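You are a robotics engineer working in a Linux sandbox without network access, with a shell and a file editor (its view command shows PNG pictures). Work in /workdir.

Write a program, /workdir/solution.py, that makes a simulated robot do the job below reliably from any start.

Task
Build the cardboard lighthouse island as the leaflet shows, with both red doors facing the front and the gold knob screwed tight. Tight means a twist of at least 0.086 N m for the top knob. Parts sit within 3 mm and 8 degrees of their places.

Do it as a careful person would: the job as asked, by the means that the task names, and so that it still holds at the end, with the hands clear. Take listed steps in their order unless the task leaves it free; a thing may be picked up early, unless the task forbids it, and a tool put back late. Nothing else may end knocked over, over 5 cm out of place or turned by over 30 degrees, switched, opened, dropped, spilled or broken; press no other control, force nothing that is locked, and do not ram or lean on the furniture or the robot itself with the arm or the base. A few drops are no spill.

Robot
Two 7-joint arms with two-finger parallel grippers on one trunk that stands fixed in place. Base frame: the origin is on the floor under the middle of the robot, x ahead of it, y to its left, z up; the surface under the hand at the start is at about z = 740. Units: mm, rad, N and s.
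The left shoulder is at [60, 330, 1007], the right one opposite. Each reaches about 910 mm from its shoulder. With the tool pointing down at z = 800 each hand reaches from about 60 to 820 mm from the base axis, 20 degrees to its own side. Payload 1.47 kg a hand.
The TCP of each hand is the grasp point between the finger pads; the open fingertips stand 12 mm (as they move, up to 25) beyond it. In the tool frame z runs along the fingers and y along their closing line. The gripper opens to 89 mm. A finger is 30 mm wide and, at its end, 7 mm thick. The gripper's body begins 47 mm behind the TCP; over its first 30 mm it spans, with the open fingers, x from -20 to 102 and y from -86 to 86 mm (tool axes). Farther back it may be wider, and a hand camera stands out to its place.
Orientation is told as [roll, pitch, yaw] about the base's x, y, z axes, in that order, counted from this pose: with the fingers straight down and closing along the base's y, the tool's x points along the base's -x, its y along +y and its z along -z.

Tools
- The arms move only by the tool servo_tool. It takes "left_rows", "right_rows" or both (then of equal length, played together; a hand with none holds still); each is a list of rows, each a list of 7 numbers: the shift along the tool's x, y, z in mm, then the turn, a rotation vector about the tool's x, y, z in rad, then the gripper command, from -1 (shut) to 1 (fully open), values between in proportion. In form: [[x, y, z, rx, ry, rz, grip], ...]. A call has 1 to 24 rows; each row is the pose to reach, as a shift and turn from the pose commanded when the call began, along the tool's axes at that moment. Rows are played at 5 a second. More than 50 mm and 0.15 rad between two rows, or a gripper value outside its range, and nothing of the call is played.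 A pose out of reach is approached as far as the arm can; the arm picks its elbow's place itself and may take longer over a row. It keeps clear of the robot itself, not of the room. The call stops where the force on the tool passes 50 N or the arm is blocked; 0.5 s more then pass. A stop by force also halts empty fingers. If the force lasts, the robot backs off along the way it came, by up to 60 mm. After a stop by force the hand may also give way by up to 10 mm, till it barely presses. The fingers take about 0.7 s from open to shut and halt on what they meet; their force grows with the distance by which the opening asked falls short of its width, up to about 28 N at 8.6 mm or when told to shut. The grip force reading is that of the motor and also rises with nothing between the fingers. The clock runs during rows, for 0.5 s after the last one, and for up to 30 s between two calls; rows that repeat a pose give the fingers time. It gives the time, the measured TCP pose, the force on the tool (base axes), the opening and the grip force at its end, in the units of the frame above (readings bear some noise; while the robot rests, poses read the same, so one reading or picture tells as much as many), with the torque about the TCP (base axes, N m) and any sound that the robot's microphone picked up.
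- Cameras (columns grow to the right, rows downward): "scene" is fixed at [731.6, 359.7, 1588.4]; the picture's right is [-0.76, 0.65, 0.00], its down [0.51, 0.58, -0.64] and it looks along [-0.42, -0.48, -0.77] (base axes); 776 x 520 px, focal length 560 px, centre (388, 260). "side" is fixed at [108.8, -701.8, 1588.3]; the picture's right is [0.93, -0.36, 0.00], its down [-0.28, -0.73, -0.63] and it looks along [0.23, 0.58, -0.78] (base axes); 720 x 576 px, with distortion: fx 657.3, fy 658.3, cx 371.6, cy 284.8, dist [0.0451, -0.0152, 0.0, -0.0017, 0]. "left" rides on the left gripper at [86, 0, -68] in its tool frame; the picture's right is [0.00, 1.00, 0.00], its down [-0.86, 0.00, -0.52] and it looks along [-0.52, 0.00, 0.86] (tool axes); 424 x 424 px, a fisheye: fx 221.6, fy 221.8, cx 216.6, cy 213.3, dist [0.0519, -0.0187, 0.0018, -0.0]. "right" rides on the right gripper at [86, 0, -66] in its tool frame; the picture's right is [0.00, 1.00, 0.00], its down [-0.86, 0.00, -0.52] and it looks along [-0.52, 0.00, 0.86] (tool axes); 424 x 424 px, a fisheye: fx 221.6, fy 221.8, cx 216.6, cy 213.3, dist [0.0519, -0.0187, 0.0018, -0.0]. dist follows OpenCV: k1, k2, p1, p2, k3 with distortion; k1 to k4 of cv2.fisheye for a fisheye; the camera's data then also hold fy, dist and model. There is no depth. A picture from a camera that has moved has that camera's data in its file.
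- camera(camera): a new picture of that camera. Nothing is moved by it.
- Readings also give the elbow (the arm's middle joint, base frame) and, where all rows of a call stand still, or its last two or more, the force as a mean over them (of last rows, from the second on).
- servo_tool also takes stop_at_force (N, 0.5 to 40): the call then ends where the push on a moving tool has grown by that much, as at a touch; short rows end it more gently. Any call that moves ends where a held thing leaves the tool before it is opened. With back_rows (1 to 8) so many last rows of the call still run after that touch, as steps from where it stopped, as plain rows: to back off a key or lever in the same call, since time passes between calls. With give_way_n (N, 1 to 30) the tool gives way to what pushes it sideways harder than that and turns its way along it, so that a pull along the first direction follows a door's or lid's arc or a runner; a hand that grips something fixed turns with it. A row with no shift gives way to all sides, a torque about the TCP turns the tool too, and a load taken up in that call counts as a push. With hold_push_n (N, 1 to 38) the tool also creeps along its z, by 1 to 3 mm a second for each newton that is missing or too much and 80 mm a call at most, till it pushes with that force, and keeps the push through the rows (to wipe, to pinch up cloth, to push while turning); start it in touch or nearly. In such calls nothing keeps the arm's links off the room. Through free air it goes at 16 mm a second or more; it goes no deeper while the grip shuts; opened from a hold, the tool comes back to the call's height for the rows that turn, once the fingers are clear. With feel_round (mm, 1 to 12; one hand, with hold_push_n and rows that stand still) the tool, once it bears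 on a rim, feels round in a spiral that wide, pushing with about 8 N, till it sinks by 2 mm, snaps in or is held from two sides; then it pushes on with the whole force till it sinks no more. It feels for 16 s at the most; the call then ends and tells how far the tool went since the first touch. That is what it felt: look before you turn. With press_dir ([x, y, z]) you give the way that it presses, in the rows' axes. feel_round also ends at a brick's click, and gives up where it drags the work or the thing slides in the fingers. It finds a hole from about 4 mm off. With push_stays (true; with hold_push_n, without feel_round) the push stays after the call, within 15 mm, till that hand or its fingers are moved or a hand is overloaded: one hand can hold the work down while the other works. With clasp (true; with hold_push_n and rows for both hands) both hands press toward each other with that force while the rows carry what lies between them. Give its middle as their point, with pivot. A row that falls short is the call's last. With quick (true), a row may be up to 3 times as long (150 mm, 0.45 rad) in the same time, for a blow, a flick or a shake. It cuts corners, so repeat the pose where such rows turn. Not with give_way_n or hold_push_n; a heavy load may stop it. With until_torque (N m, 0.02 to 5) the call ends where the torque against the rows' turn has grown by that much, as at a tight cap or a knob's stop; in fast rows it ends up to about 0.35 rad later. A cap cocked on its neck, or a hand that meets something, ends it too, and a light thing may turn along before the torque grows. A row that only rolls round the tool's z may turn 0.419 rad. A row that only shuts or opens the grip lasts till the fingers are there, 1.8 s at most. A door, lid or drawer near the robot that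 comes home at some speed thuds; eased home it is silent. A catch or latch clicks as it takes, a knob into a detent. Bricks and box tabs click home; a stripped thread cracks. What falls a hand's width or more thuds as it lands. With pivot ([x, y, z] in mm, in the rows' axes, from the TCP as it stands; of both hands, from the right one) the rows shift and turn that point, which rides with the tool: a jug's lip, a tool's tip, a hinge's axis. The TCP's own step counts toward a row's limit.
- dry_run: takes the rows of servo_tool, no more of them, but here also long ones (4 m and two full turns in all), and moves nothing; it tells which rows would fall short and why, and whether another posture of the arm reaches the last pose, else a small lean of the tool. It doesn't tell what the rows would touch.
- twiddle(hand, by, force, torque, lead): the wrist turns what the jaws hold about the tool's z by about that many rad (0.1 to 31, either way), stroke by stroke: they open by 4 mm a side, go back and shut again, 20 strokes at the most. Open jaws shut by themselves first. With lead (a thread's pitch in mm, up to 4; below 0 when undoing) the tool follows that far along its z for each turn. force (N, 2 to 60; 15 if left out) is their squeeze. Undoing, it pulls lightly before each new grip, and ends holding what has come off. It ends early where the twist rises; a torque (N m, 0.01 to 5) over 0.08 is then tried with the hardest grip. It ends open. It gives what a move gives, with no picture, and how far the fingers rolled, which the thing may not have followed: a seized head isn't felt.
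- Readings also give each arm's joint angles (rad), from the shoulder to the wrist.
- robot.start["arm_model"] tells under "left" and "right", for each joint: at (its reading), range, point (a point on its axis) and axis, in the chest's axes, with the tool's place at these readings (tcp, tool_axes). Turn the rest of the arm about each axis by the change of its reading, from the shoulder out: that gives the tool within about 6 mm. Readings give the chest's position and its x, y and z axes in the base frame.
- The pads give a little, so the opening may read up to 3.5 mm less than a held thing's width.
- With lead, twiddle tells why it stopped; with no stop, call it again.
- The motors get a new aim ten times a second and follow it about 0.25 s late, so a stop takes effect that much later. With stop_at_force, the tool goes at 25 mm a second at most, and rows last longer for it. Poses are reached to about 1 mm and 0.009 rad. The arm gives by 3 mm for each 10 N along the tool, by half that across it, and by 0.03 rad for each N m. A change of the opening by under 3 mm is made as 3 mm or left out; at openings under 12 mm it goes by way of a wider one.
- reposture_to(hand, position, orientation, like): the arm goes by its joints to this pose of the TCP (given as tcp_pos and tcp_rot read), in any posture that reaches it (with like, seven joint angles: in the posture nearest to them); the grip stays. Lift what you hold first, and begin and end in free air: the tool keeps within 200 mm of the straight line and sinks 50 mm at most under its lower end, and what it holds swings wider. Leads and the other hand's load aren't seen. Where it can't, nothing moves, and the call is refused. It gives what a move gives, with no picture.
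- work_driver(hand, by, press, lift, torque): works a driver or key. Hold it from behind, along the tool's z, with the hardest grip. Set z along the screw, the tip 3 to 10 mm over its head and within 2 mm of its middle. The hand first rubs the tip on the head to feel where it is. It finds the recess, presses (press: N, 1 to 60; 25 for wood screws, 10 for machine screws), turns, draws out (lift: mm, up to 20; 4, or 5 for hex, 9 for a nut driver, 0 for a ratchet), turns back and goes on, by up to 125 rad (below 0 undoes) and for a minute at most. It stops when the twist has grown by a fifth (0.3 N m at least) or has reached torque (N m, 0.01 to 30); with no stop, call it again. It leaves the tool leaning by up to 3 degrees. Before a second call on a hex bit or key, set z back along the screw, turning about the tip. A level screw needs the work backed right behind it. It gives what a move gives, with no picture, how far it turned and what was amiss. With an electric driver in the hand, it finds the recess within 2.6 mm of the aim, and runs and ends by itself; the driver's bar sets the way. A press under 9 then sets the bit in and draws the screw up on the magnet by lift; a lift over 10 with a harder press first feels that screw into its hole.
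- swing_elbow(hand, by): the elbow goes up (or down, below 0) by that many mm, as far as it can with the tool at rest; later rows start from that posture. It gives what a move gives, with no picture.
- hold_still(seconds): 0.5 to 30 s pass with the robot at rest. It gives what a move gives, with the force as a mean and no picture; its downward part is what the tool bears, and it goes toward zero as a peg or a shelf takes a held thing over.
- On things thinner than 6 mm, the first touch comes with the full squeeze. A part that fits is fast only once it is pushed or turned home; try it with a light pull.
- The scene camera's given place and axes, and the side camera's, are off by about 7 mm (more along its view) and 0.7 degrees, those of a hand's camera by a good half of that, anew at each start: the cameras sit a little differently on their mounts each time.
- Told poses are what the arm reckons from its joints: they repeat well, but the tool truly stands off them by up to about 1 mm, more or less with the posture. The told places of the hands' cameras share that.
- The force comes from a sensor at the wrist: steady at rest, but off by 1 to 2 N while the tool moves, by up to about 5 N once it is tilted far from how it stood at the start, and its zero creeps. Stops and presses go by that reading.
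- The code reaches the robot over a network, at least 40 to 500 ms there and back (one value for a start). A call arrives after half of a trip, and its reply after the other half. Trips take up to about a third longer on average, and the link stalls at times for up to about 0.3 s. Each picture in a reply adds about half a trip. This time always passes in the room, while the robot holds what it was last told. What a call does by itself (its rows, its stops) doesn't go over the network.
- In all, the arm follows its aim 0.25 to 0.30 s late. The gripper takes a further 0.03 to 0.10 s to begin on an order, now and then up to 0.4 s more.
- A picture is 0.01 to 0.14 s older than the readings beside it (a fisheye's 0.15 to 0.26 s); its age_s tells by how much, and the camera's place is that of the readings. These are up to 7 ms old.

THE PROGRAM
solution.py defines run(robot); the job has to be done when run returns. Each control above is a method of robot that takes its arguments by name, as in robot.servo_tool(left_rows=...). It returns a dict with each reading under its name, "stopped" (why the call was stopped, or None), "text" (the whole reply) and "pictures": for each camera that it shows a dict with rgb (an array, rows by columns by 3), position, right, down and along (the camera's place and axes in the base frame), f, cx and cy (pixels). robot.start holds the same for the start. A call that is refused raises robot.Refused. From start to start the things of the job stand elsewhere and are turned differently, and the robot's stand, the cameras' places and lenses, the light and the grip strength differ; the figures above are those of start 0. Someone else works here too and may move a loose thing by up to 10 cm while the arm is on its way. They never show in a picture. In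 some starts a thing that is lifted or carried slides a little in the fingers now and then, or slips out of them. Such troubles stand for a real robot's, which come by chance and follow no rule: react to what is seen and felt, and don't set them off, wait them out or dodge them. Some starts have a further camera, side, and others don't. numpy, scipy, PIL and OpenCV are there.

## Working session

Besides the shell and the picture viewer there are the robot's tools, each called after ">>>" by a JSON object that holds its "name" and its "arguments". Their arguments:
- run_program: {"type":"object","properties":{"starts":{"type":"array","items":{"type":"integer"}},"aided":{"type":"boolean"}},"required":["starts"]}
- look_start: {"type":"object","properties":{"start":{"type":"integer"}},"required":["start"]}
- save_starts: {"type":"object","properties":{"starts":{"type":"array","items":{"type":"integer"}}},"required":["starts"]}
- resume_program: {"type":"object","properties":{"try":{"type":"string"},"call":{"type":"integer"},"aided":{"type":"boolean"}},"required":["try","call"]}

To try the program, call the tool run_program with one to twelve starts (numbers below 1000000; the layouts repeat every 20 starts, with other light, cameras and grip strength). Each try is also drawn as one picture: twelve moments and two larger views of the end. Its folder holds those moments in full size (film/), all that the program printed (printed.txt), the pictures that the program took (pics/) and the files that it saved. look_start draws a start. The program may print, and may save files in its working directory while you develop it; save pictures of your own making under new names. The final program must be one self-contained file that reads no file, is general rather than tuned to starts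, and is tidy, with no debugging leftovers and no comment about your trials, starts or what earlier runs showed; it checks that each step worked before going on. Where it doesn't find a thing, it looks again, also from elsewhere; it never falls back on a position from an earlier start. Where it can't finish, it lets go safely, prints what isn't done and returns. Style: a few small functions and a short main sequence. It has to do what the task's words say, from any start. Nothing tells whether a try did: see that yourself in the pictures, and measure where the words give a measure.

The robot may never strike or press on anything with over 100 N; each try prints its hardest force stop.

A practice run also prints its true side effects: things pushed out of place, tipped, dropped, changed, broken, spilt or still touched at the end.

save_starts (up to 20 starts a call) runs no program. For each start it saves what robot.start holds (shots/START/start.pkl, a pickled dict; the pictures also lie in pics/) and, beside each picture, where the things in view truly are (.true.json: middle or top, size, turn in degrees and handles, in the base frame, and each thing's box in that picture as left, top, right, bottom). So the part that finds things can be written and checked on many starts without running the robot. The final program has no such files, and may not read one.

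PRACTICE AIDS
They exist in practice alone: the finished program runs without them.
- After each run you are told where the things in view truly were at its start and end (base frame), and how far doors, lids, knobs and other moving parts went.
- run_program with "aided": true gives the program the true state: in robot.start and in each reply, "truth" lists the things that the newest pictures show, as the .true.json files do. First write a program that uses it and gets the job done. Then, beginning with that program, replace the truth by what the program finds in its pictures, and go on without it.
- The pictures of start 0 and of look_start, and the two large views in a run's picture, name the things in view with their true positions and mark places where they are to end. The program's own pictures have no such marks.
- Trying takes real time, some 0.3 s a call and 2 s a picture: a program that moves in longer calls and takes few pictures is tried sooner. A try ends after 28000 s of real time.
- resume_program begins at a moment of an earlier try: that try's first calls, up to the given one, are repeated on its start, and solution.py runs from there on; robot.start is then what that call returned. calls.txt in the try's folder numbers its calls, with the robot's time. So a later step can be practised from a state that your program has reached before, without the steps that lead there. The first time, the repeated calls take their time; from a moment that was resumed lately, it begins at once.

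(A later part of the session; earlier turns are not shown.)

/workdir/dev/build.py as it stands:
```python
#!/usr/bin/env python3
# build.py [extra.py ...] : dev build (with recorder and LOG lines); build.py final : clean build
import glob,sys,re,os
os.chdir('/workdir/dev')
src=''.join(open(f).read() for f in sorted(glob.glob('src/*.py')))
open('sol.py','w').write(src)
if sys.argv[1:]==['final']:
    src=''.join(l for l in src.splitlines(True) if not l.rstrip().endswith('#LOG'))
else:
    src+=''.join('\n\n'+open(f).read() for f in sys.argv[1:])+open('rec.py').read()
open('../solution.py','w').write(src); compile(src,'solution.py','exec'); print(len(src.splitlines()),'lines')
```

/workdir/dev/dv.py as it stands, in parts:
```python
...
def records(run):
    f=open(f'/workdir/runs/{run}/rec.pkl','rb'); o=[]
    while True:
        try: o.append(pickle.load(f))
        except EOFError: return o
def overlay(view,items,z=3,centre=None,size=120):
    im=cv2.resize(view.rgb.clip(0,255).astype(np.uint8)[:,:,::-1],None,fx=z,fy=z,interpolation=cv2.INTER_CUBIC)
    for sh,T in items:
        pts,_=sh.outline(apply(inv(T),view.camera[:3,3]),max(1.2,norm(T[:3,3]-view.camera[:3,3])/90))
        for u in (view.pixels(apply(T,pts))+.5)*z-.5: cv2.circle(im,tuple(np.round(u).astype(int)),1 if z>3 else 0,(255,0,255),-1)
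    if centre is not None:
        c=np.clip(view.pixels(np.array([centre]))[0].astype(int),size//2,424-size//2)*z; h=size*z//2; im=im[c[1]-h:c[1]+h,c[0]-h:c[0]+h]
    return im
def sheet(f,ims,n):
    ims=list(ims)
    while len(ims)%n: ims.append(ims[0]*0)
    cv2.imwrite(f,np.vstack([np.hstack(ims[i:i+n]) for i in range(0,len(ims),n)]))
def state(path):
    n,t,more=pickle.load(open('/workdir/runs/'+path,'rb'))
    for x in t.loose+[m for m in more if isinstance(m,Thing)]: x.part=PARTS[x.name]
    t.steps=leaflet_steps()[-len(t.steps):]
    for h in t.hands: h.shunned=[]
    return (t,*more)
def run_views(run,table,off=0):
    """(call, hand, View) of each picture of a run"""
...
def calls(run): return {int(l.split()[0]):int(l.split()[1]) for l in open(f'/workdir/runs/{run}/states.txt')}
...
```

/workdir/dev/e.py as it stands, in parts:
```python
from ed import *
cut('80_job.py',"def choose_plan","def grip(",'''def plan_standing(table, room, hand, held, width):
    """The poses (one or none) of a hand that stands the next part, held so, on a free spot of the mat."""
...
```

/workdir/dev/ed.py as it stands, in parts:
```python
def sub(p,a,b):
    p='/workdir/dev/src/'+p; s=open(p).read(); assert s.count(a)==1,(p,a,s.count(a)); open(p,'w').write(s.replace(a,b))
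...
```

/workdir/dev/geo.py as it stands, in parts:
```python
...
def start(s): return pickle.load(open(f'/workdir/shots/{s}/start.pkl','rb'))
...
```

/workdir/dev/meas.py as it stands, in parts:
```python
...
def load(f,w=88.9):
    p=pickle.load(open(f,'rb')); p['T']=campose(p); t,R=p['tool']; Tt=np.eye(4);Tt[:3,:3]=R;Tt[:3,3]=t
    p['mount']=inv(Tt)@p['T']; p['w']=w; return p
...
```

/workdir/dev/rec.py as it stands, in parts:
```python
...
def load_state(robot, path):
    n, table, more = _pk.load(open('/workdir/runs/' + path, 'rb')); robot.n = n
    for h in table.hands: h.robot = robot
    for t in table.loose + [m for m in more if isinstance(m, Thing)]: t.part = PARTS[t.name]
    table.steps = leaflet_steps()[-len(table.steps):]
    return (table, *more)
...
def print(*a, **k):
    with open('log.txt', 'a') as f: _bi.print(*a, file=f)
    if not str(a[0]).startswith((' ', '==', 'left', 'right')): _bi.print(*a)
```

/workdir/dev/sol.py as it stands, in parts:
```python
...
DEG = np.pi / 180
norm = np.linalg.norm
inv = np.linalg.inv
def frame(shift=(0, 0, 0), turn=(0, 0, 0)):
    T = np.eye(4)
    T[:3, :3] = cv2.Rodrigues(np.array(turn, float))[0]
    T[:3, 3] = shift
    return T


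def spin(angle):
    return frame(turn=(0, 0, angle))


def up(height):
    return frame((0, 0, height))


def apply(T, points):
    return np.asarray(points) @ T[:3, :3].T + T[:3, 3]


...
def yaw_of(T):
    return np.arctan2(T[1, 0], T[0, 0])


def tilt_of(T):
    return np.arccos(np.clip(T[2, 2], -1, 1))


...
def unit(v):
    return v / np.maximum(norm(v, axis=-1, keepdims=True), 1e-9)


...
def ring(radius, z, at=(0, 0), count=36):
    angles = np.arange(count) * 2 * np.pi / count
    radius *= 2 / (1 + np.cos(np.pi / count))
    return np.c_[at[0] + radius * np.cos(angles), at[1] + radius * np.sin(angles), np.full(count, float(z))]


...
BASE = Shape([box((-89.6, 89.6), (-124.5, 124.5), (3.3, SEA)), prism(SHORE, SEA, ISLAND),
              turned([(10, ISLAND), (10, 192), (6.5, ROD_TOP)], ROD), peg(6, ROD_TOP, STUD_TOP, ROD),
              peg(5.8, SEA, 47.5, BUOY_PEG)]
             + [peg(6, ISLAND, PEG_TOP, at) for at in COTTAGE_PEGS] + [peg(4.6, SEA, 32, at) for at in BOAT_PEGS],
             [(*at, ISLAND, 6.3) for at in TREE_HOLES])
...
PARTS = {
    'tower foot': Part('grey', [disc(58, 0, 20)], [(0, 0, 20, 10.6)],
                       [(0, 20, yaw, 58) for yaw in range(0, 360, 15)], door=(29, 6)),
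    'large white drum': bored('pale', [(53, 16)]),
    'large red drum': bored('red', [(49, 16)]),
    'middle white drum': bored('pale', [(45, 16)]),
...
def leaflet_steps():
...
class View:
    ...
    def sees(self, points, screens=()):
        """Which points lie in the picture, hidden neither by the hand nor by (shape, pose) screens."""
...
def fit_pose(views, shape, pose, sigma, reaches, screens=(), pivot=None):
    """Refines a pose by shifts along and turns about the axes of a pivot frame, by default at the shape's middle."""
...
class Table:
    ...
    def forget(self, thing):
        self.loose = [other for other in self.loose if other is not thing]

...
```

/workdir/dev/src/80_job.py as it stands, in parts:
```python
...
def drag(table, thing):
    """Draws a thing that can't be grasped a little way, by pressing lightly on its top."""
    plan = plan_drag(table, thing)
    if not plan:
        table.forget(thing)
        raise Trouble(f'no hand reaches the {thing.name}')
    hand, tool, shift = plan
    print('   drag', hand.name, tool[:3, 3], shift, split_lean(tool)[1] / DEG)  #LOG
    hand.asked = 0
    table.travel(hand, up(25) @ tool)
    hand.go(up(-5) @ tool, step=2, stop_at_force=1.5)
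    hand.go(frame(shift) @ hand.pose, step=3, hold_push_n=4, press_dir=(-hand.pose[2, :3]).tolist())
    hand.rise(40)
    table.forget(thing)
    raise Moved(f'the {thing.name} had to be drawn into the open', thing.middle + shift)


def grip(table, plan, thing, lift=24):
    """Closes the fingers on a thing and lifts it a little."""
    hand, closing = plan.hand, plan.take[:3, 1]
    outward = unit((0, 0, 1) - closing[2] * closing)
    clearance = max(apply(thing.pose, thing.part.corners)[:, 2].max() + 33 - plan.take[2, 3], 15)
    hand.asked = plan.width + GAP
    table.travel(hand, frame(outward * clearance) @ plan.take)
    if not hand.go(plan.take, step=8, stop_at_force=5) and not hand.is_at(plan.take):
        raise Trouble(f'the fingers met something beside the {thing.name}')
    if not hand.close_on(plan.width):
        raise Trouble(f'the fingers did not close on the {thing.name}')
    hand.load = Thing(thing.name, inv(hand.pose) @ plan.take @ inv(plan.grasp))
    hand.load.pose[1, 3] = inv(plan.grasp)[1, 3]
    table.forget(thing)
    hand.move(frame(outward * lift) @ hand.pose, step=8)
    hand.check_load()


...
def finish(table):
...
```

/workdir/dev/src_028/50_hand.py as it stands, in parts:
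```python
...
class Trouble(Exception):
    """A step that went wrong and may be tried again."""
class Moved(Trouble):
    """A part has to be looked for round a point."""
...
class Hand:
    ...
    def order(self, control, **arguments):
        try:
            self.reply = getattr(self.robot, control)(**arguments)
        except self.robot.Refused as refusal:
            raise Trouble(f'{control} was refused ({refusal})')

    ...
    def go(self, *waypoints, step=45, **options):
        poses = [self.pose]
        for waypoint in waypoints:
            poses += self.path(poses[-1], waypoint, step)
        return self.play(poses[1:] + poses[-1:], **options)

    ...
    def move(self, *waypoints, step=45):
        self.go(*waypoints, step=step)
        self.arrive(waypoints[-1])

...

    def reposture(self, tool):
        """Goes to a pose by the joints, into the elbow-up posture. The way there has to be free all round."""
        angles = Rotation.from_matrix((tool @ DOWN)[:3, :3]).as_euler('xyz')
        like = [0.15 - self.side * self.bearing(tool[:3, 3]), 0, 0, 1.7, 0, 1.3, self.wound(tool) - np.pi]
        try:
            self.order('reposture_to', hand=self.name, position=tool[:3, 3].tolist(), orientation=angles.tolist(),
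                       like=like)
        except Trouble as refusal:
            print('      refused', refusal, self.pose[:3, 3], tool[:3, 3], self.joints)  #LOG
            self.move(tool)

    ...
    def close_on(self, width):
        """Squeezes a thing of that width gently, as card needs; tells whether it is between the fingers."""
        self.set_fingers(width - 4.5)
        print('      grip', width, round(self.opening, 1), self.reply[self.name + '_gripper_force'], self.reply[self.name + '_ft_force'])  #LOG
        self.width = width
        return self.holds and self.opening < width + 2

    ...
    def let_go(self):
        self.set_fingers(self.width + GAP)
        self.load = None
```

```bash
cd /workdir/dev; cat dv.py show.py; cat ../runs/029_start98/states.txt | tr '\n' ';'; echo; cat ../runs/029_start97/states.txt | tr '\n' ';'; echo; awk '/== sail/,/== cottage roof/' ../runs/029_start98/log.txt | head -40
```

```text
# dev helpers
import sys,pickle,json,glob,time; sys.path.insert(0,'/workdir/dev')
from sol import *
np.set_printoptions(precision=2,suppress=True,linewidth=190)
Step.__new__.__defaults__ = (0, 0)
def truth(s):
    out={}
    for f in glob.glob(f'/workdir/shots/{s%20}/pics/*.true.json'):
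        for t in json.load(open(f))['things']: out[(t['name'],tuple(t['centre']))]=t
    return list(out.values())
SURV={0:'010',10:'010',12:'010',1:'011',3:'011',4:'011',11:'012',14:'012',19:'012'}
def survey(s):
    import os
    c=f'/tmp/surv{s}.pkl'
    if not os.path.exists(c):
        d=pickle.load(open(f'/workdir/runs/{SURV[s]}_start{s}/survey.pkl','rb')); o=[]
        for n,(board,l) in d.items():
            mount=l[0][2]
            if SURV[s]=='010': mount=up(board[2,3]-749)@mount; board=up(749-board[2,3])@board
            views=[View(p,t,mount,OPEN) for p,t,_ in l]
            pl=lambda x:[inv(v.tool@mount@frame(x[:3],x[3:6]))@board@frame(x[6:9],x[9:]) for v in views]
            x,sup=fit([(v,BASE,()) for v in views],pl,[3,3,3,.01,.01,.01,3,3,.1 if SURV[s]=='010' else 3,.001,.001,.02],(4,3,2,1.5,1.5))
            mount=mount@frame(x[:3],x[3:6]); board=board@frame(x[6:9],x[9:]); print(s,n,board[:3,3],turn_of(board)*1000,round(sup.mean(),2))
            o+=[(p,t,mount) for p,t,_ in l]
        pickle.dump((board,o),open(c,'wb'))
    board,o=pickle.load(open(c,'rb'))
    return board,[View(p,t,m,OPEN) for p,t,m in o]
def records(run):
    f=open(f'/workdir/runs/{run}/rec.pkl','rb'); o=[]
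    while True:
        try: o.append(pickle.load(f))
        except EOFError: return o
def overlay(view,items,z=3,centre=None,size=120):
    im=cv2.resize(view.rgb.clip(0,255).astype(np.uint8)[:,:,::-1],None,fx=z,fy=z,interpolation=cv2.INTER_CUBIC)
    for sh,T in items:
        pts,_=sh.outline(apply(inv(T),view.camera[:3,3]),max(1.2,norm(T[:3,3]-view.camera[:3,3])/90))
        for u in (view.pixels(apply(T,pts))+.5)*z-.5: cv2.circle(im,tuple(np.round(u).astype(int)),1 if z>3 else 0,(255,0,255),-1)
    if centre is not None:
        c=np.clip(view.pixels(np.array([centre]))[0].astype(int),size//2,424-size//2)*z; h=size*z//2; im=im[c[1]-h:c[1]+h,c[0]-h:c[0]+h]
    return im
def sheet(f,ims,n):
    ims=list(ims)
    while len(ims)%n: ims.append(ims[0]*0)
    cv2.imwrite(f,np.vstack([np.hstack(ims[i:i+n]) for i in range(0,len(ims),n)]))
def state(path):
    n,t,more=pickle.load(open('/workdir/runs/'+path,'rb'))
    for x in t.loose+[m for m in more if isinstance(m,Thing)]: x.part=PARTS[x.name]
    t.steps=leaflet_steps()[-len(t.steps):]
    for h in t.hands: h.shunned=[]
    return (t,*more)
def run_views(run,table,off=0):
    """(call, hand, View) of each picture of a run"""
    R=[r for r in records(run) if not isinstance(r[2],str)]; op={'left':OPEN,'right':OPEN}; out=[]
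    for i,(k,kw,rep) in enumerate(R):
        if k=='camera':
            if kw['camera'] not in op: continue
            h=table.hands[kw['camera']=='right']; p=rep['pictures'][h.name]
            out.append((i+off,h.name,View(p,camera_frame(p)@inv(h.told_mount),h.mount,op[h.name],getattr(h,"tan",None))))
        elif 'left_grip_width' in rep: op={n:rep[n+'_grip_width'] for n in op}
    return out
def with_tan(run,t,off=0):
    V=run_views(run,t,off)
    for h in t.hands:
        if getattr(h,'tan',None) is None: h.tan=np.median(np.vstack([v.mat_tones(t.site) for v in [v for i,m,v in V if m==h.name][:8]]),0)
        for i,m,v in V:
            if m==h.name: v.tan=h.tan
    return V
def calls(run): return {int(l.split()[0]):int(l.split()[1]) for l in open(f'/workdir/runs/{run}/states.txt')}
def last_state(run):
    c=calls(run); k=min(c); t,=state(f'{run}/state_{k}.pkl'); return t,c[k]
def drop_calls(run):
    R=[r for r in records(run) if not isinstance(r[2],str)]; last={}; out=[]
    for i,(k,kw,rep) in enumerate(R):
        if k=='servo_tool':
            h='left' if 'left_rows' in kw else 'right'; rows=kw[h+'_rows']
            if (len(rows)>2 and rows[-1][-1]>last.get(h,9)+0.19 and rows[-1][-1]<last.get(h,9)+0.21 and R[i-1][2].get(h+'_gripper_force',0)>5) or 'left the tool' in rep['text']: out.append(i)
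            last[h]=rows[-1][-1]
    return out
def at_step(run,k,keep):
    t,=state(f'{run}/state_20.pkl'); A=leaflet_steps()
    for s in A[:k]: t.model=t.model.joined(PARTS[s.name],s.place)
    t.steps=A[k:]; names=[s.name for s in t.steps]; t.loose=[x for x in t.loose if x.name in names and (x.name!=A[k].name or keep(x))]
    for h in t.hands: h.goal=None
    return t,[x for x in t.loose if x.name==A[k].name][0]
import sys; sys.path.insert(0,'/workdir/dev')
from dv import *
R=[r for r in records(sys.argv[1]) if not isinstance(r[2],str)]; off=int(sys.argv[4]) if len(sys.argv)>4 else 0
for i in range(int(sys.argv[2]),min(int(sys.argv[3])+1,len(R)+off)):
    k,kw,rep=R[i-off]
    if k=='camera': print(i,'camera',kw['camera']); continue
    h=kw.get('hand') or ('left' if 'left_rows' in kw else 'right')
    o={a:(np.round(b,2).tolist() if not isinstance(b,str) else b) for a,b in kw.items() if 'rows' not in a and a!='hand'}
    rows=kw.get(h+'_rows')
    print(i,k[:5],h,(len(rows),np.round(rows[-1],2).tolist()) if rows else '',o or '','\n    t',rep['time_s'],rep[h+'_tcp_pos'],rep[h+'_tcp_rot'],'F',rep[h+'_ft_force'],'T',rep[h+'_torque'],'w',rep[h+'_grip_width'],rep[h+'_gripper_force'])
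    for l in rep['text'].splitlines():
        if not l.startswith(('left_','right_','time_s','chest')) and l.strip(): print('    >',l[:330])
20 60;19 85;18 103;17 125;16 142;15 160;14 181;13 201;12 225;11 244;10 262;9 299;8 316;7 337;6 359;
20 62;19 83;18 104;17 122;16 143;15 161;14 180;13 198;12 222;11 245;10 266;9 314;8 334;7 350;6 373;
== sail 359 916
      again fir tree 0.67>0.51 [ 0.37  0.11 -1.13]
      again sail 0.56>0.45 [-0.57  0.22 -0.45]
   plan None right cost -0.1 match 0.45 lean 4 wound 83 [ 0.  0. 79.] [ 675.8 -423.6  799.8] tilt 4
      grip 6 6.1 18.6 [-0.9, 0.0, -0.3]
      held 0.44/0.47 [ -2.8   0.1  -3.2   0.2 -11.9   0. ] 6.1
      board 0.14 n 720 [-0.59 -0.2   0.07] [-0.11  0.15  1.92]
      board 0.15 n 716 [ 3.65  3.57 -0.82] [  0.04  -0.09 -26.64]
Trouble with the sail: the base is no longer where it was.
      held 0.53/0.57 [ -2.2  -0.3  -4.   -0.2 -12.7   1. ] 6.1
      board 0.68 n 1034 [-0.68 -0.44  1.49] [-0.91  5.25  3.95]
      held 0.69/0.69 [ 0.1  0.1  0.2  0.3 -0.   0.2] 6.1
      board 0.72 n 1104 [-0.16  0.4   0.83] [-1.31  3.83  1.04]
Trouble with the sail: the right hand didn't arrive (out of reach).
      short right [-0.48 -0.79  0.03  2.35  0.02  1.59 -0.04]
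      board 0.57 n 1074 [-0.6  -1.51  0.18] [ 0.88 -0.11 -1.39]
      seated 0.02 [-0.01 -0.04 -0.72] [-0.03 -0.44 -0.68]
      again sail 0.50>0.06 [-2.21  1.78 -1.47]
      new sail 0.28 [ 430.15 -375.19  754.68] 117
Trouble with the sail: the sail is no longer where it was.
      again sail 0.28>0.22 [0.22 2.85 2.2 ]
      again cottage roof 0.61>0.67 [ 0.94 -0.48 -0.01]
      new sail 0.31 [ 429.05 -372.78  752.6 ] 89
      board 0.65 n 1021 [ 0.38  0.04 -0.47] [-0.03 -0.27 -1.17]
      seated 0.00 [-0.01 -0.1  -1.27] [ 1.32 -0.27  0.84]
      again sail 0.31>0.28 [ 0.15 -0.61 -0.78]
   plan hand_over right cost 1.0 match 0.28 lean 4 wound 107 [-8. -0. 22.] [ 429.2 -373.4  751.8] tilt 93
      grip 6 0.0 15.2 [-0.8, 0.0, -0.3]
Trouble with the sail: the fingers did not close on the sail.
      board 0.68 n 1166 [ 0.19  0.47 -0.37] [-4.11  1.37 -0.24]
      seated 0.01 [ 0.05  0.11 -0.03] [ 0.88 -0.26  0.13]
      again sail 0.28>0.30 [-2.35  0.74 -0.87]
   plan hand_over right cost 1.5 match 0.30 lean 13 wound 107 [-8. -0. 21.] [ 426.9 -372.7  751. ] tilt 95
      grip 6 0.0 15.9 [-0.7, 0.1, -0.5]
Trouble with the sail: the fingers did not close on the sail.
      board 0.70 n 854 [ 0.29 -0.04 -1.01] [-0.46  1.22  1.99]
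      seated 0.00 [-0.   -0.02 -0.28] [-2.5  -0.45 -0.26]
      again sail 0.30>0.24 [0.43 0.32 0.74]
      new sail 0.27 [ 427.41 -371.72  751.43] 91
   plan hand_over right cost 3.0 match 0.27 lean 1 wound 286 [-1.  0. 23.] [ 427.4 -371.7  751.4] tilt 91
```

```bash
cd /workdir/dev; awk '/== sail/,/== cottage roof/' ../runs/029_start97/log.txt | head -30; python3 show.py 029_start98 359 385 | cut -c1-220
```

```text
== sail 373 910
      again sail 0.40>0.48 [-0.42  0.03 -0.65]
      again fir tree 0.60>0.51 [ 0.5  -0.51  0.15]
   plan None right cost -0.1 match 0.48 lean 3 wound 95 [ 0.  0. 79.] [ 624.9 -324.2  799.5] tilt 3
      grip 6 6.0 27.0 [0.9, -0.1, 0.3]
      held 0.33/0.47 [-6.3  0.6 -6.8  0.7 -2.3  0.1] 6.0
      board 0.18 n 709 [ 0.83  0.69 -0.24] [ 0.5   0.26 -2.37]
      board 0.17 n 718 [0.39 3.75 1.7 ] [ -0.07  -2.03 -58.81]
Trouble with the sail: the base is no longer where it was.
Trouble with the sail: the base is nowhere to be seen.
      board 0.18 n 1100 [-0.3  -0.41 -2.33] [-6.62 -3.26 11.96]
      board 0.54 n 1075 [21.44 10.56  1.39] [  1.87   1.68 114.17]
      seated 0.00 [0.05 0.34 4.72] [-2.29  1.67  3.25]
      again cottage roof 0.60>0.58 [0.43 1.07 0.08]
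      again sail 0.50>0.06 [-0.23 -0.26 -0.03]
Trouble with the sail: the sail is no longer where it was.
      again cottage roof 0.58>0.64 [ 0.06 -0.04  0.23]
      again chimney pot 0.83>0.56 [ 0.14 -0.72  0.  ]
      new chimney pot 0.56 [ 369.3  -159.89  756.67] 0
      board 0.62 n 982 [ 0.5  -0.21  0.76] [-2.73 -1.84 -0.5 ]
      seated 0.00 [ 0.07 -0.09 -0.96] [ 1.1  -0.43 -0.21]
      again chimney pot 0.79>0.58 [-0.19  1.12  0.  ]
      again chimney pot 0.58>0.48 [-0.03  0.93  0.  ]
      again cottage roof 0.64>0.64 [-0.03  0.07  0.44]
      again chimney pot 0.56>0.50 [-0.64  0.22 -0.  ]
      again fir tree 0.51>0.56 [-0.18  0.19  0.08]
      again fir tree 0.66>0.05 [1.43 0.23 0.04]
      new fir tree 0.47 [552.18 -37.1  820.05] 3
Trouble with the sail: the sail is nowhere to be seen.
      board 0.67 n 1149 [0.01 0.09 0.64] [-4.1   0.2   0.33]
359 camera right
360 servo right (9, [0.37, -0.74, -186.21, -0.0, -0.0, -0.0, 1.0])  
    t 919.1 [534.7, -138.6, 1061.8] [-0.002, 0.0, -0.139] F [-0.6, 0.3, -0.6] T [-0.04, -0.11, 0.01] w 88.3 0.0
    > right joints allow a turn about the tool's z of: [5.585, -1.047]
361 repos right  {'position': [676.35, -423.86, 1061.58], 'orientation': [0.0, 0.0, 3.12], 'like': [-0.0, 0.0, 0.0, 1.7, 0.0, 1.3, -0.13]} 
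    t 922.7 [676.7, -424.2, 1062.1] [0.002, 0.002, 3.121] F [-0.8, 0.2, -0.4] T [-0.02, -0.12, 0.01] w 88.3 0.0
362 servo right (9, [-1.02, -0.98, 201.85, 0.0, -0.0, 0.0, 1.0])  
    t 925.2 [675.7, -422.9, 859.6] [-0.003, -0.002, 3.122] F [-0.4, 0.0, -0.3] T [0.0, -0.08, 0.01] w 88.3 0.0
    > right joints allow a turn about the tool's z of: [3.491, -3.316]
363 camera right
364 servo right (15, [0.19, 1.04, -0.11, -0.0, -0.0, -1.57, 1.0])  
    t 929.0 [675.6, -423.9, 859.7] [-0.002, -0.002, -1.595] F [-0.7, 0.2, -0.4] T [-0.02, -0.12, 0.02] w 88.3 0.2
    > right joints allow a turn about the tool's z of: [5.061, -1.745]
365 camera right
366 servo right (4, [14.74, -0.29, -1.5, -0.0, 0.07, -0.01, -0.64])  
    t 931.1 [676.3, -408.7, 861.3] [0.004, 0.068, -1.581] F [-0.6, 0.2, -0.4] T [-0.02, -0.12, -0.01] w 16.0 0.0
    > right joints allow a turn about the tool's z of: [5.061, -1.745]
367 servo right (5, [-2.28, -0.66, 26.62, 0.0, -0.0, 0.0, -0.64]) {'stop_at_force': 5} 
    t 933.0 [675.4, -410.0, 834.4] [0.002, 0.069, -1.583] F [-0.8, 0.2, -0.3] T [0.0, -0.15, 0.01] w 16.0 0.0
    > right joints allow a turn about the tool's z of: [5.061, -1.745]
368 servo right (2, [0.0, 0.0, 0.0, -0.0, 0.0, -0.0, -0.97])  
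    t 934.5 [675.3, -409.2, 834.6] [0.003, 0.063, -1.587] F [-0.9, 0.0, -0.3] T [-0.07, -0.12, 0.03] w 6.1 18.6
    > right joints allow a turn about the tool's z of: [5.061, -1.745]
369 servo right (5, [1.51, 0.01, -23.95, -0.0, -0.0, 0.0, -0.97])  
    t 936.1 [675.2, -409.2, 858.9] [0.003, 0.063, -1.587] F [-0.8, 0.2, -1.2] T [-0.05, -0.14, 0.0] w 6.1 19.5
    > right joints allow a turn about the tool's z of: [5.061, -1.745]
370 servo right (12, [227.69, -168.7, -11.1, 0.0, -0.06, -0.02, -0.97])  
    t 939.3 [509.8, -180.2, 884.1] [-0.002, -0.004, -1.569] F [-0.8, 0.1, -0.3] T [0.0, -0.14, 0.02] w 6.1 18.7
    > right joints allow a turn about the tool's z of: [4.189, -1.92]
371 camera right
372 servo right (18, [-250.23, -231.09, -204.41, 0.0, 0.0, 2.0, -0.97])  
    t 944.1 [279.0, -430.4, 1088.1] [-0.007, 0.0, 2.717] F [-0.6, 0.1, -0.4] T [0.0, -0.1, 0.01] w 6.1 18.9
    > right joints allow a turn about the tool's z of: [4.887, -4.887]
373 repos left  {'position': [280.0, 430.0, 1090.0], 'orientation': [0.0, 0.0, -2.71], 'like': [-0.28, 0.0, 0.0, 1.7, 0.0, 1.3, 0.0]} 
    t 945.0 [280.3, 430.0, 1090.3] [0.0, 0.002, -2.72] F [0.7, 0.5, -0.1] T [-0.08, 0.08, 0.0] w 36.5 0.0
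374 repos right  {'position': [400.0, -100.0, 1090.0], 'orientation': [-0.0, -0.0, -0.19], 'like': [0.74, 0.0, 0.0, 1.7, 0.0, 1.3, -2.36]} 
    t 948.4 [400.4, -99.5, 1090.1] [0.003, -0.004, -0.192] F [-0.7, 0.2, -0.4] T [-0.02, -0.11, 0.02] w 6.1 18.4
375 camera right
376 repos right  {'position': [280.0, -430.0, 1090.0], 'orientation': [0.0, 0.0, 2.71], 'like': [-0.28, 0.0, 0.0, 1.7, 0.0, 1.3, 0.0]} 
    t 952.0 [279.8, -429.7, 1090.2] [0.0, 0.002, 2.719] F [-0.7, 0.1, -0.4] T [-0.02, -0.13, 0.0] w 6.1 19.3
377 repos left  {'position': [400.0, 100.0, 1090.0], 'orientation': [0.0, -0.0, 0.19], 'like': [0.74, 0.0, 0.0, 1.7, 0.0, 1.3, -2.36]} 
    t 955.7 [399.9, 99.7, 1090.1] [0.003, 0.002, 0.185] F [0.4, 0.6, -0.1] T [-0.09, 0.04, 0.01] w 36.5 0.0
378 camera left
379 repos left  {'position': [280.0, 430.0, 1090.0], 'orientation': [0.0, 0.0, -2.71], 'like': [-0.28, 0.0, 0.0, 1.7, 0.0, 1.3, 0.0]} 
    t 959.4 [279.8, 429.3, 1090.2] [0.003, -0.002, -2.712] F [0.5, 0.4, 0.1] T [-0.06, 0.06, 0.01] w 36.5 0.0
380 repos right  {'position': [400.0, -300.0, 1090.0], 'orientation': [0.0, -0.0, -0.7], 'like': [0.24, 0.0, 0.0, 1.7, 0.0, 1.3, -2.36]} 
    t 962.8 [400.5, -300.2, 1090.1] [-0.002, -0.002, -0.697] F [-0.7, 0.1, -0.5] T [-0.01, -0.13, 0.02] w 6.1 19.0
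381 camera right
382 repos right  {'position': [280.0, -430.0, 1090.0], 'orientation': [0.0, 0.0, 2.71], 'like': [-0.28, 0.0, 0.0, 1.7, 0.0, 1.3, 0.0]} 
    t 966.5 [280.5, -429.9, 1089.9] [0.0, -0.003, 2.716] F [-0.8, 0.3, -0.4] T [-0.02, -0.13, 0.02] w 6.1 18.8
383 repos left  {'position': [400.0, 300.0, 1090.0], 'orientation': [0.0, -0.0, 0.7], 'like': [0.24, 0.0, 0.0, 1.7, 0.0, 1.3, -2.36]} 
    t 970.0 [400.8, 299.4, 1090.5] [0.002, 0.001, 0.698] F [0.3, 0.6, -0.2] T [-0.1, 0.02, 0.01] w 36.5 0.0
384 camera left
385 servo left (4, [0.0, 0.0, 0.0, 0.0, -0.0, 0.0, -0.19])  
    t 971.8 [400.6, 299.6, 1090.4] [0.002, 0.002, 0.7] F [0.4, 0.8, -0.1] T [-0.12, 0.04, 0.01] w 36.5 0.2
    > left joints allow a turn about the tool's z of: [0.873, -6.283]
```

```bash
cd /workdir/dev; cp -r src src_029; python3 - <<'E'
from ed import *
sub('50_hand.py','''    def reposture(self, tool):''','''    def weigh(self):
        self.order('hold_still', seconds=2)
        return -self.reply[self.name + '_ft_force'][2]

    def reposture(self, tool):''')
sub('80_job.py','''def grip(table, plan, thing, lift=24):''','''def loosen(hand, bare_weight):
    """Stands the load upright in its hole and draws it halfway out, making sure that the holder doesn't come along."""
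    pose = hand.pose @ hand.load.pose
    hole, from_hole = apply(pose, (0, 0, 8)), spin(yaw_of(pose)) @ up(-8) @ inv(hand.load.pose)
    for lean in np.vstack([np.zeros(3), ring(2 * DEG, 0, count=4)]):
        tool = frame(hole, lean) @ from_hole
        hand.move(tool, up(9) @ tool, step=2)
        weight = hand.weigh()  #LOG
        print('      weight', round(weight - bare_weight, 2), hand.reply[hand.name + '_ft_force'], hand.reply[hand.name + '_torque'])  #LOG
        if hand.weigh() < bare_weight + 0.4:
            return
        hand.go(tool, step=2, stop_at_force=3)
    hand.let_go()
    raise Moved('the holder comes along', hole)


def grip(table, plan, thing, lift=24):''')
sub('80_job.py','''    if not hand.close_on(plan.width):
        raise Trouble(f'the fingers did not close on the {thing.name}')''','''    in_hole = thing.part.stem and tilt_of(thing.pose) < 10 * DEG
    bare_weight = hand.weigh() if in_hole else 0
    if not hand.close_on(plan.width):
        raise Trouble(f'the fingers did not close on the {thing.name}')''')
sub('80_job.py','''    table.forget(thing)
    hand.move(frame(outward * lift)''','''    table.forget(thing)
    if in_hole:
        loosen(hand, bare_weight)
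    hand.move(frame(outward * lift)''')
E
cat > x.py <<'E'
import os
def run(robot):
    for run_, n in ('029_start98', 359), ('029_start97', 373):
        t, = load_state(robot, run_ + '/state_6.pkl')
        if abs(t.hands[0].reply['time_s'] - robot.start['time_s']) < 8 or abs(t.hands[1].reply['time_s'] - robot.start['time_s']) < 8:
            if norm(np.array(t.hands[1].reply['right_tcp_pos']) - robot.start['right_tcp_pos']) < 3: break
    print('resuming', run_)
    finish(t)
E
python3 build.py x.py; head -5 ../runs/029_start98/calls.txt; sed -n 355,362p ../runs/029_start98/calls.txt;  sed -n 370,376p ../runs/029_start97/calls.txt
```

```text
1829 lines
1 1.1 s servo_tool
2 4.7 s reposture_to
3 5.8 s servo_tool
4 9.3 s reposture_to
5 10.8 s servo_tool
355 906.4 s servo_tool
356 906.5 s camera
357 912.5 s servo_tool
358 916.1 s servo_tool
359 916.2 s camera
360 919.1 s servo_tool
361 922.7 s reposture_to
362 925.2 s servo_tool
370 900.3 s camera
371 906.0 s servo_tool
372 909.8 s servo_tool
373 909.9 s camera
374 912.9 s servo_tool
375 916.5 s reposture_to
376 918.9 s servo_tool
```

```bash
cd /workdir/dev; python3 - <<'E'
from dv import *
R=[r for r in records('029_start98') if not isinstance(r[2],str)]
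print(R[359][2].keys(), R[359][2]['text'][:300]); print(R[359][2]['pictures']['right']['position'])
R=[r for r in records('029_start97') if not isinstance(r[2],str)]
print(R[373][1], R[373][2]['pictures']['right']['position'])
E
cat > x.py <<'E'
def run(robot):
    p = list(robot.start['pictures'].values())[0]['position']
    best = None
    for run_ in RUNS:
        t, = load_state(robot, run_)
        d = min(norm((h.pose @ h.told_mount)[:3, 3] - p) for h in t.hands)
        if best is None or d < best[0]: best = d, run_
    print('resuming', best)
    t, = load_state(robot, best[1])
    finish(t)
RUNS = ['029_start98/state_6.pkl', '029_start97/state_6.pkl']
E
python3 build.py x.py
```

```text
dict_keys(['stopped', 'text', 'taken', 'pictures']) taken
[ 449.8 -125.7  943.9]
{'camera': 'right'} [399.  -35.9 909.3]
1832 lines
```

>>> {"name": "resume_program", "arguments": {"try": "029_start98", "call": 359}}

```text
start 98: the program ran to its end; ended at 1187 s after 129 calls; force stops 0; side effects: none; picture: runs/030_start98/film.png
truly, at the start (base frame, mm): tower foot middle [505.0, 90.0, 759.0], turned -20.0 degrees; large white drum middle [611.0, 211.0, 757.0], turned -55.0 degrees; large red drum middle [376.0, -268.0, 757.0], turned -153.0 degrees; middle white drum middle [590.0, -295.0, 757.0], turned -90.0 degrees; middle red drum middle [420.0, 85.0, 757.0], turned -90.0 degrees; small white drum middle [505.0, 185.0, 757.0], turned -90.0 degrees; small red drum middle [679.0, -477.0, 753.0], turned -167.0 degrees; gallery disc middle [398.0, 182.0, 755.0], turned -164.0 degrees; lantern drum middle [452.0, -462.0, 759.0], turned -166.0 degrees; tower roof middle [606.0, 69.0, 757.0], turned 42.0 degrees; cottage middle [489.0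, -318.0, 761.0], turned -53.0 degrees; cottage roof middle [576.0, -414.0, 757.0], turned 62.0 degrees; chimney pot middle [670.0, 148.0, 757.0], turned 123.0 degrees; chimney pot middle [445.0, -187.0, 757.0], turned -117.0 degrees; fir tree middle [675.0, -300.0, 783.0], turned -90.0 degrees; fir tree middle [751.0, -469.0, 768.0], turned 95.0 degrees
truly, at the end (base frame, mm): tower foot middle [597.0, -39.0, 791.0], turned -89.0 degrees; large white drum middle [598.0, -39.0, 809.0], turned -71.0 degrees; large red drum middle [598.0, -40.0, 825.0], turned -69.0 degrees; middle white drum middle [598.0, -39.0, 841.0], turned -23.0 degrees; middle red drum middle [598.0, -39.0, 857.0], turned -88.0 degrees; small white drum middle [598.0, -39.0, 873.0], turned -102.0 degrees; small red drum middle [598.0, -39.0, 889.0], turned -37.0 degrees; gallery disc middle [598.0, -39.0, 903.0], turned -164.0 degrees; lantern drum middle [598.0, -39.0, 919.0], turned -125.0 degrees; tower roof middle [598.0, -39.0, 937.0], turned 57.0 degrees; cottage middle [620.0, -137.0, 793.0], turned -90.0 degrees; cottage roof middle [620.0, -137.0, 813.0], turned -90.0 degrees; chimney pot middle [620.0, -152.0, 829.0], turned 86.0 degrees; chimney pot middle [620.0, -122.0, 829.0], turned -39.0 degrees; fir tree middle [542.0, -83.0, 797.0], turned -144.0 degrees; fir tree middle [562.0, -137.0, 797.0], turned 146.0 degrees
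resuming (np.float64(0.29478403704160533), '029_start98/state_6.pkl')
The lighthouse island is built.
```

```bash
cd /workdir/dev; cat ../runs/030_start98/log.txt | cut -c1-200 | head -70
```

```text
resuming (np.float64(0.29478403704160533), '029_start98/state_6.pkl')
== sail 359 916
      again fir tree 0.67>0.58 [ 0.28 -0.26 -0.81]
      again sail 0.56>0.44 [-0.4  -0.14 -0.42]
   plan None right cost -0.1 match 0.44 lean 3 wound 83 [ 0.  0. 79.] [ 676.  -424.   799.8] tilt 3
      grip 6 6.1 18.8 [-0.8, 0.3, -0.4]
      weight 0.1 [-0.8, 0.2, -0.4] [-0.04, -0.14, 0.02]
      held 0.72/0.72 [-0.2  0.1 -0.3  0.  -0.2  0. ] 6.1
      board 0.77 n 708 [0.61 0.46 0.4 ] [ 2.48  0.06 -0.07]
      push left 15.7 lowest -1.0 meets 15.6 [0.4  0.02] [-0.7, 0.2, 3.4]
      held 0.74/0.74 [ 0.1 -0.1  0.1  0.2  0.1 -0. ] 6.1
      board 0.75 n 650 [-0.33  0.13 -0.04] [ 2.65 -0.52  0.21]
      stuck at 16.1 > 15.6 meets 15.6 [0.7  0.19]
      push left -0.3 lowest -1.0 meets 15.6 [ 0.14 -0.17] [-0.8, 0.6, 1.7]
      board 0.80 n 770 [ 0.13  0.1  -0.25] [4.36 1.38 0.77]
      seated 0.00 [-0.03  0.04  0.74] [ 1.02 -0.68 -0.84]
      board 0.73 n 1297 [-0.64 -0.35  0.48] [ 0.68  0.93 -0.45]
      seated 0.59 [-0.51  0.59  2.28] [ 2.52 -1.49 -0.02]
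== cottage roof 386 967
      again cottage roof 0.61>0.69 [ 1.66 -0.41 -0.  ]
   plan None right cost 1.5 match 0.69 lean 0 wound 109 [ 0. -0. 27.] [ 577.9 -413.6  756.3] tilt 0
      grip 42 41.6 8.1 [-0.9, 0.1, -0.4]
      held 0.67/0.67 [-0.1  0.3 -0.1 -0.5  0.4  0.1] 41.6
      board 0.73 n 890 [ 0.14 -0.54  0.14] [ 4.9  -0.77 -0.04]
      push left -0.0 lowest -1.0 meets 27.6 [0.22 0.33] [-2.5, -0.4, 3.6]
      board 0.71 n 1205 [ 0.21  0.15 -0.05] [2.22 0.45 0.56]
      seated 0.59 [0.29 0.17 0.34] [ 0.74 -0.23  0.12]
== fir tree 402 999
      again fir tree 0.72>0.60 [-0.53 -0.06 -1.15]
   plan None right cost 1.2 match 0.60 lean 8 wound 218 [-5.  0. 46.] [ 676. -300.  786.] tilt 0
      grip 32 31.2 7.5 [-0.7, 0.0, -0.4]
      weight 0.2 [-0.8, 0.1, -0.6] [0.01, -0.13, 0.01]
      held 0.63/0.63 [-0.4  0.4 -0.5 -0.  -0.1  0. ] 31.2
      board 0.62 n 913 [ 0.05  0.74 -0.27] [1.59 0.34 1.8 ]
      push left 10.5 lowest -1.0 meets 11.6 [-0.14  0.53] [-2.7, -1.1, 3.2]
      held 0.63/0.63 [-0.  -0.  -0.  -0.1  0.3  0. ] 31.2
      board 0.58 n 769 [ 0.07  0.08 -0.03] [ 3.46 -2.13 -0.45]
      stuck at 10.8 > 11.6 meets 11.6 [ 0.2  -0.26]
      push left 1.1 lowest -1.0 meets 11.6 [ 0.5  -0.19] [-2.3, -0.6, 3.7]
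      board 0.66 n 1071 [0.11 0.09 0.11] [1.33 1.28 0.6 ]
      seated 0.54 [0.18 0.32 0.69] [ 1.07 -0.06  0.53]
== fir tree 428 1053
      again fir tree 0.58>0.57 [-0.32 -0.04  0.49]
   plan None right cost 1.0 match 0.57 lean 14 wound 174 [ 2.  0. 44.] [ 752.  -469.5  771.9] tilt 1
      grip 32 31.2 6.6 [-0.8, 0.0, -0.4]
      weight -0.1 [-0.7, 0.2, -0.3] [-0.04, -0.12, 0.02]
      held 0.65/0.65 [ 0.3  0.2  0.4 -0.  -0.  -0. ] 31.2
      board 0.64 n 1317 [ 0.73 -0.09 -0.15] [-2.05  2.15 -0.96]
      push left 0.3 lowest -0.6 meets 11.6 [ 0.13 -0.42] [-0.8, 0.1, 0.1]
      board 0.66 n 1430 [ 0.09 -0.53 -0.51] [-1.96  1.84 -0.25]
      seated 0.48 [-0.33  0.19  0.37] [-0.03  0.32  0.48]
== chimney pot 449 1098
      again chimney pot 0.83>0.69 [ 0.28 -1.01 -0.  ]
   plan None right cost 1.1 match 0.69 lean 0 wound 202 [ 0.  0. 27.] [ 446.5 -187.   757.3] tilt 0
      grip 15 14.7 20.1 [-0.7, 0.1, -0.4]
      held 0.66/0.66 [-0.1  0.3 -0.1 -0.  -0.3 -0. ] 14.7
      board 0.68 n 1197 [-0.26 -0.02  0.39] [ 0.72 -1.02 -1.8 ]
      push left -0.4 lowest -1.0 meets 11.6 [0.36 0.07] [-2.3, -0.3, 3.0]
      board 0.69 n 1318 [-0.41  0.12 -0.17] [ 0.41 -0.09  0.9 ]
      seated 0.69 [ 0.19 -0.07 -0.14] [-0.15 -0.09 -0.03]
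== chimney pot 465 1137
      again chimney pot 0.78>0.65 [-1.28  0.27 -0.  ]
   plan None left cost 1.8 match 0.65 lean 15 wound 174 [-11.   0.  29.] [670.5 148.4 757.3] tilt 0
      grip 15 14.7 19.7 [0.8, 0.7, 0.2]
      held 0.49/0.49 [-0.1  0.6 -0.1  0.1 -0.1  0. ] 14.7
      board 0.69 n 889 [-0.09  0.31  1.89] [-4.54 -2.73  1.52]
      push left -2.7 lowest -1.0 meets 11.6 [-0.29 -0.42] [-0.2, 0.6, 4.8]
      board 0.63 n 1095 [ 0.88 -0.25 -0.28] [-2.95  0.23  1.13]
      seated 0.64 [-0.32 -0.02 -0.86] [-0.2   0.09  0.4 ]
The lighthouse island is built.
```

>>> {"name": "resume_program", "arguments": {"try": "029_start97", "call": 373}}

```text
start 97: the program ran to its end; ended at 1309 s after 159 calls; force stops 0; side effects: none; picture: runs/031_start97/film.png
truly, at the start (base frame, mm): tower foot middle [440.0, 210.0, 759.0], turned 171.0 degrees; large white drum middle [462.0, 333.0, 757.0], turned 104.0 degrees; large red drum middle [327.0, -222.0, 757.0], turned -164.0 degrees; middle white drum middle [546.0, -170.0, 757.0], turned -99.0 degrees; middle red drum middle [561.0, 176.0, 757.0], turned -26.0 degrees; small white drum middle [621.0, 311.0, 757.0], turned 71.0 degrees; small red drum middle [455.0, -295.0, 757.0], turned -90.0 degrees; gallery disc middle [357.0, 292.0, 755.0], turned 55.0 degrees; lantern drum middle [541.0, -348.0, 759.0], turned 176.0 degrees; tower roof middle [625.0, 174.0, 757.0], turned -2.0 degrees; cottage middle [458.0, -215.0, 761.0], turned -81.0 degrees; cottage roof middle [440.0, -371.0, 755.0], turned -4.0 degrees; chimney pot middle [631.0, 90.0, 757.0], turned 89.0 degrees; chimney pot middle [369.0, -160.0, 757.0], turned 75.0 degrees; fir tree middle [625.0, -200.0, 783.0],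 turned -90.0 degrees; fir tree middle [689.0, -298.0, 777.0], turned 50.0 degrees
truly, at the end (base frame, mm): tower foot middle [548.0, 63.0, 791.0], turned -89.0 degrees; large white drum middle [548.0, 63.0, 809.0], turned 86.0 degrees; large red drum middle [548.0, 63.0, 825.0], turned -118.0 degrees; middle white drum middle [548.0, 63.0, 841.0], turned -97.0 degrees; middle red drum middle [548.0, 63.0, 857.0], turned -104.0 degrees; small white drum middle [548.0, 63.0, 873.0], turned 46.0 degrees; small red drum middle [548.0, 63.0, 889.0], turned -2.0 degrees; gallery disc middle [548.0, 63.0, 903.0], turned 40.0 degrees; lantern drum middle [548.0, 63.0, 919.0], turned -132.0 degrees; tower roof middle [548.0, 63.0, 937.0], turned -81.0 degrees; cottage middle [571.0, -35.0, 793.0], turned -90.0 degrees; cottage roof middle [571.0, -35.0, 813.0], turned -90.0 degrees; chimney pot middle [570.0, -50.0, 829.0], turned 0.0 degrees; chimney pot middle [571.0, -20.0, 829.0], turned -54.0 degrees; fir tree middle [492.0, 19.0, 797.0], turned 109.0 degrees; fir tree middle [512.0, -35.0, 797.0], turned 67.0 degrees
resuming (np.float64(0.2576488328074254), '029_start97/state_6.pkl')
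Trouble with the chimney pot: the chimney pot had to be drawn into the open.
The lighthouse island is built.
```

```bash
cd /workdir/dev; cat ../runs/031_start97/log.txt | cut -c1-200 | head -40; python3 show.py 031_start97 5 20 | grep -v joints | cut -c1-200
```

```text
resuming (np.float64(0.2576488328074254), '029_start97/state_6.pkl')
== sail 373 910
      again sail 0.40>0.49 [ 0.07  0.24 -0.34]
      again fir tree 0.60>0.63 [ 0.66 -0.45 -0.3 ]
   plan None right cost -0.1 match 0.49 lean 3 wound 92 [ 0.  0. 79.] [ 625.4 -324.   799.8] tilt 3
      grip 6 6.0 26.7 [0.9, -0.1, 0.0]
      weight 0.0 [0.9, -0.3, -0.1] [0.05, 0.11, 0.0]
      held 0.60/0.60 [-0.2  0.5 -0.2  0.4  0.3  0. ] 6.0
      board 0.74 n 697 [ 0.37 -0.74  0.7 ] [ 5.66  3.85 -1.09]
      push left 1.0 lowest -1.0 meets 15.6 [0.81 0.76] [-0.3, -1.3, 4.3]
      board 0.77 n 754 [-0.18  0.49 -0.1 ] [ 4.59  3.52 -1.16]
      seated 0.00 [0.04 0.18 1.24] [0.32 0.15 0.72]
      board 0.69 n 1252 [-0.85  0.05  0.95] [-1.01  2.19 -0.24]
      seated 0.61 [-1.31  1.22  4.78] [ 3.26 -2.12  1.15]
      board 0.69 n 1257 [ 0.3  -0.02  0.83] [-0.38  3.26  1.61]
      seated 0.60 [-1.48  0.6   4.1 ] [ 2.56 -1.01 -0.16]
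== cottage roof 399 960
      again cottage roof 0.60>0.60 [ 0.53  0.74 -0.01]
   plan None right cost 1.7 match 0.60 lean 4 wound 87 [ 2.  0. 27.] [ 440.2 -371.2  754. ] tilt 19
      grip 54 53.2 10.1 [0.8, -0.3, 1.0]
      held 0.64/0.64 [-0.5  0.6 -0.5 -0.  -0.5 -0.1] 53.2
      board 0.72 n 1197 [-0.06 -1.06 -0.84] [ 0.76  0.48 -0.74]
      push left 1.5 lowest 1.3 meets 27.6 [ 0.07 -0.17] [0.9, 0.2, 0.4]
      board 0.73 n 1281 [ 0.58  0.39 -0.15] [-0.02 -0.83  0.46]
      seated 0.61 [-0.05 -0.29  0.71] [ 0.03  2.16 -0.31]
== fir tree 416 994
      again fir tree 0.66>0.58 [-1.43  0.65 -0.48]
   plan None right cost 1.1 match 0.58 lean 15 wound 226 [ 7.  0. 46.] [ 624.8 -200.   785.8] tilt 0
      grip 32 30.8 9.7 [0.8, -0.2, 0.3]
      weight 0.2 [0.8, -0.2, 0.0] [0.03, 0.1, 0.02]
      held 0.40/0.40 [-0.2  0.5 -0.2  0.   1.  -0. ] 30.8
      board 0.64 n 1045 [-0.05  1.01  0.89] [3.29 0.71 0.1 ]
      push left 0.1 lowest -1.0 meets 11.6 [0.13 0.83] [-0.2, -1.6, 4.0]
      board 0.65 n 1261 [ 0.27 -0.41  0.24] [ 1.65  0.84 -0.87]
      seated 0.37 [ 0.81  0.41 -0.57] [-0.07 -0.1   0.23]
== fir tree 439 1046
      again fir tree 0.63>0.66 [-0.3  -0.03  0.11]
   plan None right cost 0.9 match 0.66 lean 1 wound 184 [ 0.  0. 48.] [ 689.1 -298.   779.9] tilt 1
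      grip 32 31.2 10.3 [1.1, -0.4, 0.1]
      weight 0.1 [1.2, -0.6, 0.1] [0.1, 0.17, 0.0]
5 servo right (15, [-0.05, 0.47, -0.38, -0.0, 0.0, -1.57, 1.0])  
    t 922.9 [625.7, -324.5, 860.4] [-0.002, -0.004, -1.515] F [1.2, -0.2, 0.1] T [0.03, 0.16, 0.0] w 88.4 0.0
6 camera right
7 servo right (4, [15.52, 0.97, -0.53, -0.01, 0.05, 0.05, -0.64])  
    t 925.7 [626.3, -308.9, 861.3] [0.0, 0.052, -1.571] F [0.9, -0.3, 0.3] T [0.06, 0.13, 0.02] w 16.0 0.1
8 servo right (5, [-1.45, -0.43, 26.92, -0.0, -0.01, -0.0, -0.64]) {'stop_at_force': 5} 
    t 927.6 [625.3, -309.0, 834.0] [0.003, 0.045, -1.571] F [1.0, 0.0, 0.0] T [0.0, 0.14, 0.01] w 16.0 0.0
9 hold_ right  {'seconds': 2} 
    t 930.2 [625.3, -309.1, 833.9] [0.003, 0.045, -1.571] F [1.1, -0.1, -0.1] T [0.03, 0.15, 0.01] w 16.0 0.0
10 servo right (2, [0.0, 0.0, 0.0, 0.0, -0.0, -0.0, -0.97])  
    t 931.6 [625.3, -309.1, 833.9] [0.003, 0.045, -1.571] F [0.9, -0.1, 0.0] T [0.03, 0.12, 0.02] w 6.0 26.7
11 servo right (8, [3.61, 0.2, -8.93, 0.0, -0.05, 0.0, -0.97])  
    t 933.9 [626.1, -305.5, 843.2] [0.0, 0.002, -1.571] F [0.8, -0.3, -0.3] T [0.04, 0.11, 0.01] w 6.0 27.1
12 hold_ right  {'seconds': 2} 
    t 936.5 [626.0, -305.6, 843.1] [0.0, 0.002, -1.571] F [0.9, -0.3, -0.1] T [0.05, 0.11, 0.0] w 6.0 26.7
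13 hold_ right  {'seconds': 2} 
    t 939.1 [626.0, -305.6, 843.1] [0.0, 0.002, -1.571] F [0.9, -0.2, -0.1] T [0.04, 0.12, 0.0] w 6.0 27.3
14 servo right (5, [0.05, -0.06, -24.0, 0.0, -0.0, -0.0, -0.97])  
    t 940.7 [625.2, -306.3, 866.9] [0.0, 0.002, -1.571] F [0.8, -0.5, 0.0] T [0.09, 0.1, 0.01] w 6.0 27.5
15 servo right (12, [229.48, -164.39, -15.44, -0.0, -0.0, -0.0, -0.97])  
    t 943.8 [459.5, -76.6, 881.9] [0.003, 0.002, -1.564] F [0.8, -0.3, 0.0] T [0.06, 0.11, 0.01] w 6.0 26.4
16 camera right
17 servo right (3, [-0.49, 0.56, 10.75, -0.01, -0.01, 0.0, -0.97])  
    t 945.4 [460.6, -78.2, 871.2] [0.007, -0.007, -1.564] F [0.9, -0.3, -0.1] T [0.06, 0.12, 0.01] w 6.0 27.0
18 servo right (16, [1.32, -0.68, 25.04, -0.0, 0.0, 0.01, -0.97]) {'stop_at_force': 3.0} 
    t 949.4 [460.5, -76.5, 848.1] [0.007, -0.007, -1.573] F [0.7, -0.5, 0.6] T [0.06, 0.13, 0.01] w 6.0 26.8
    > stopped in row 16 (right hand): the force on the tool changed by as much as was asked; the commanded pose now lies on the row's line, as far along as the tool got
19 servo right (6, [-0.0, 0.0, 0.0, 0.0, 0.0, 0.0, -0.97]) {'hold_push_n': 4.0, 'press_dir': [0.01, -0.01, 1.0]} 
    t 951.2 [460.9, -76.3, 848.1] [0.007, -0.007, -1.573] F [-0.3, -1.3, 4.3] T [0.02, 0.22, 0.01] w 6.0 27.1
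20 servo right (2, [0.0, 0.0, 0.0, 0.0, 0.0, 0.0, -0.64])  
    t 952.8 [460.8, -76.4, 848.0] [0.007, -0.007, -1.573] F [0.9, -0.3, 0.1] T [0.04, 0.12, 0.01] w 16.0 0.1
```

```bash
cd /workdir/dev; cat > t27.py <<'E'
from dv import *
import sys
ims=[]
for run,st in ('031_start97','031_start97/state_5.pkl'),('030_start98','030_start98/state_5.pkl'):
    t,=state(st); V=run_views(run,t)
    S=[s for s in leaflet_steps() if s.name=='sail'][0]
    n=calls(run)[5]-calls(run)[6]
    good=[]
    for i,h,v in V:
        if i<n-4: continue
        seat=t.board@S.place
        pts=apply(seat,PARTS['sail'].corners)
        d=norm(v.camera[:3,3]-apply(seat,(0,0,45)))
        side=abs(unit(v.camera[:3,3]-apply(seat,(0,-10,45)))[0])
        if v.sees(pts).mean()>0.9 and d<260: good.append((side/d,i,v))
    for _,i,v in sorted(good,key=lambda g:-g[0])[:3]:
        b,sup=fit_pose([v],BASE,t.board,[2,2,1,.003,.003,.006],(4,3,2,1.5),(),frame(seat[:3,3]))
        ims.append(overlay(v,[(PARTS['sail'],b@S.place),(PARTS['boat'],b@S.place)],z=4,centre=apply(seat,(0,-5,35)),size=130)); print(run,i,v.camera[:3,3]-seat[:3,3])
sheet('/workdir/v/a.png',ims,3)
E
python3 t27.py
```

```text
031_start97 43 [216.22  42.09 150.6 ]
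031_start97 99 [ 87.62 -28.58 174.65]
031_start97 146 [169.04 -25.08 196.7 ]
030_start98 63 [ 31.65 -12.08 104.12]
030_start98 94 [ 25.87 -11.58 110.19]
030_start98 59 [ 31.9  -11.91 126.04]
```

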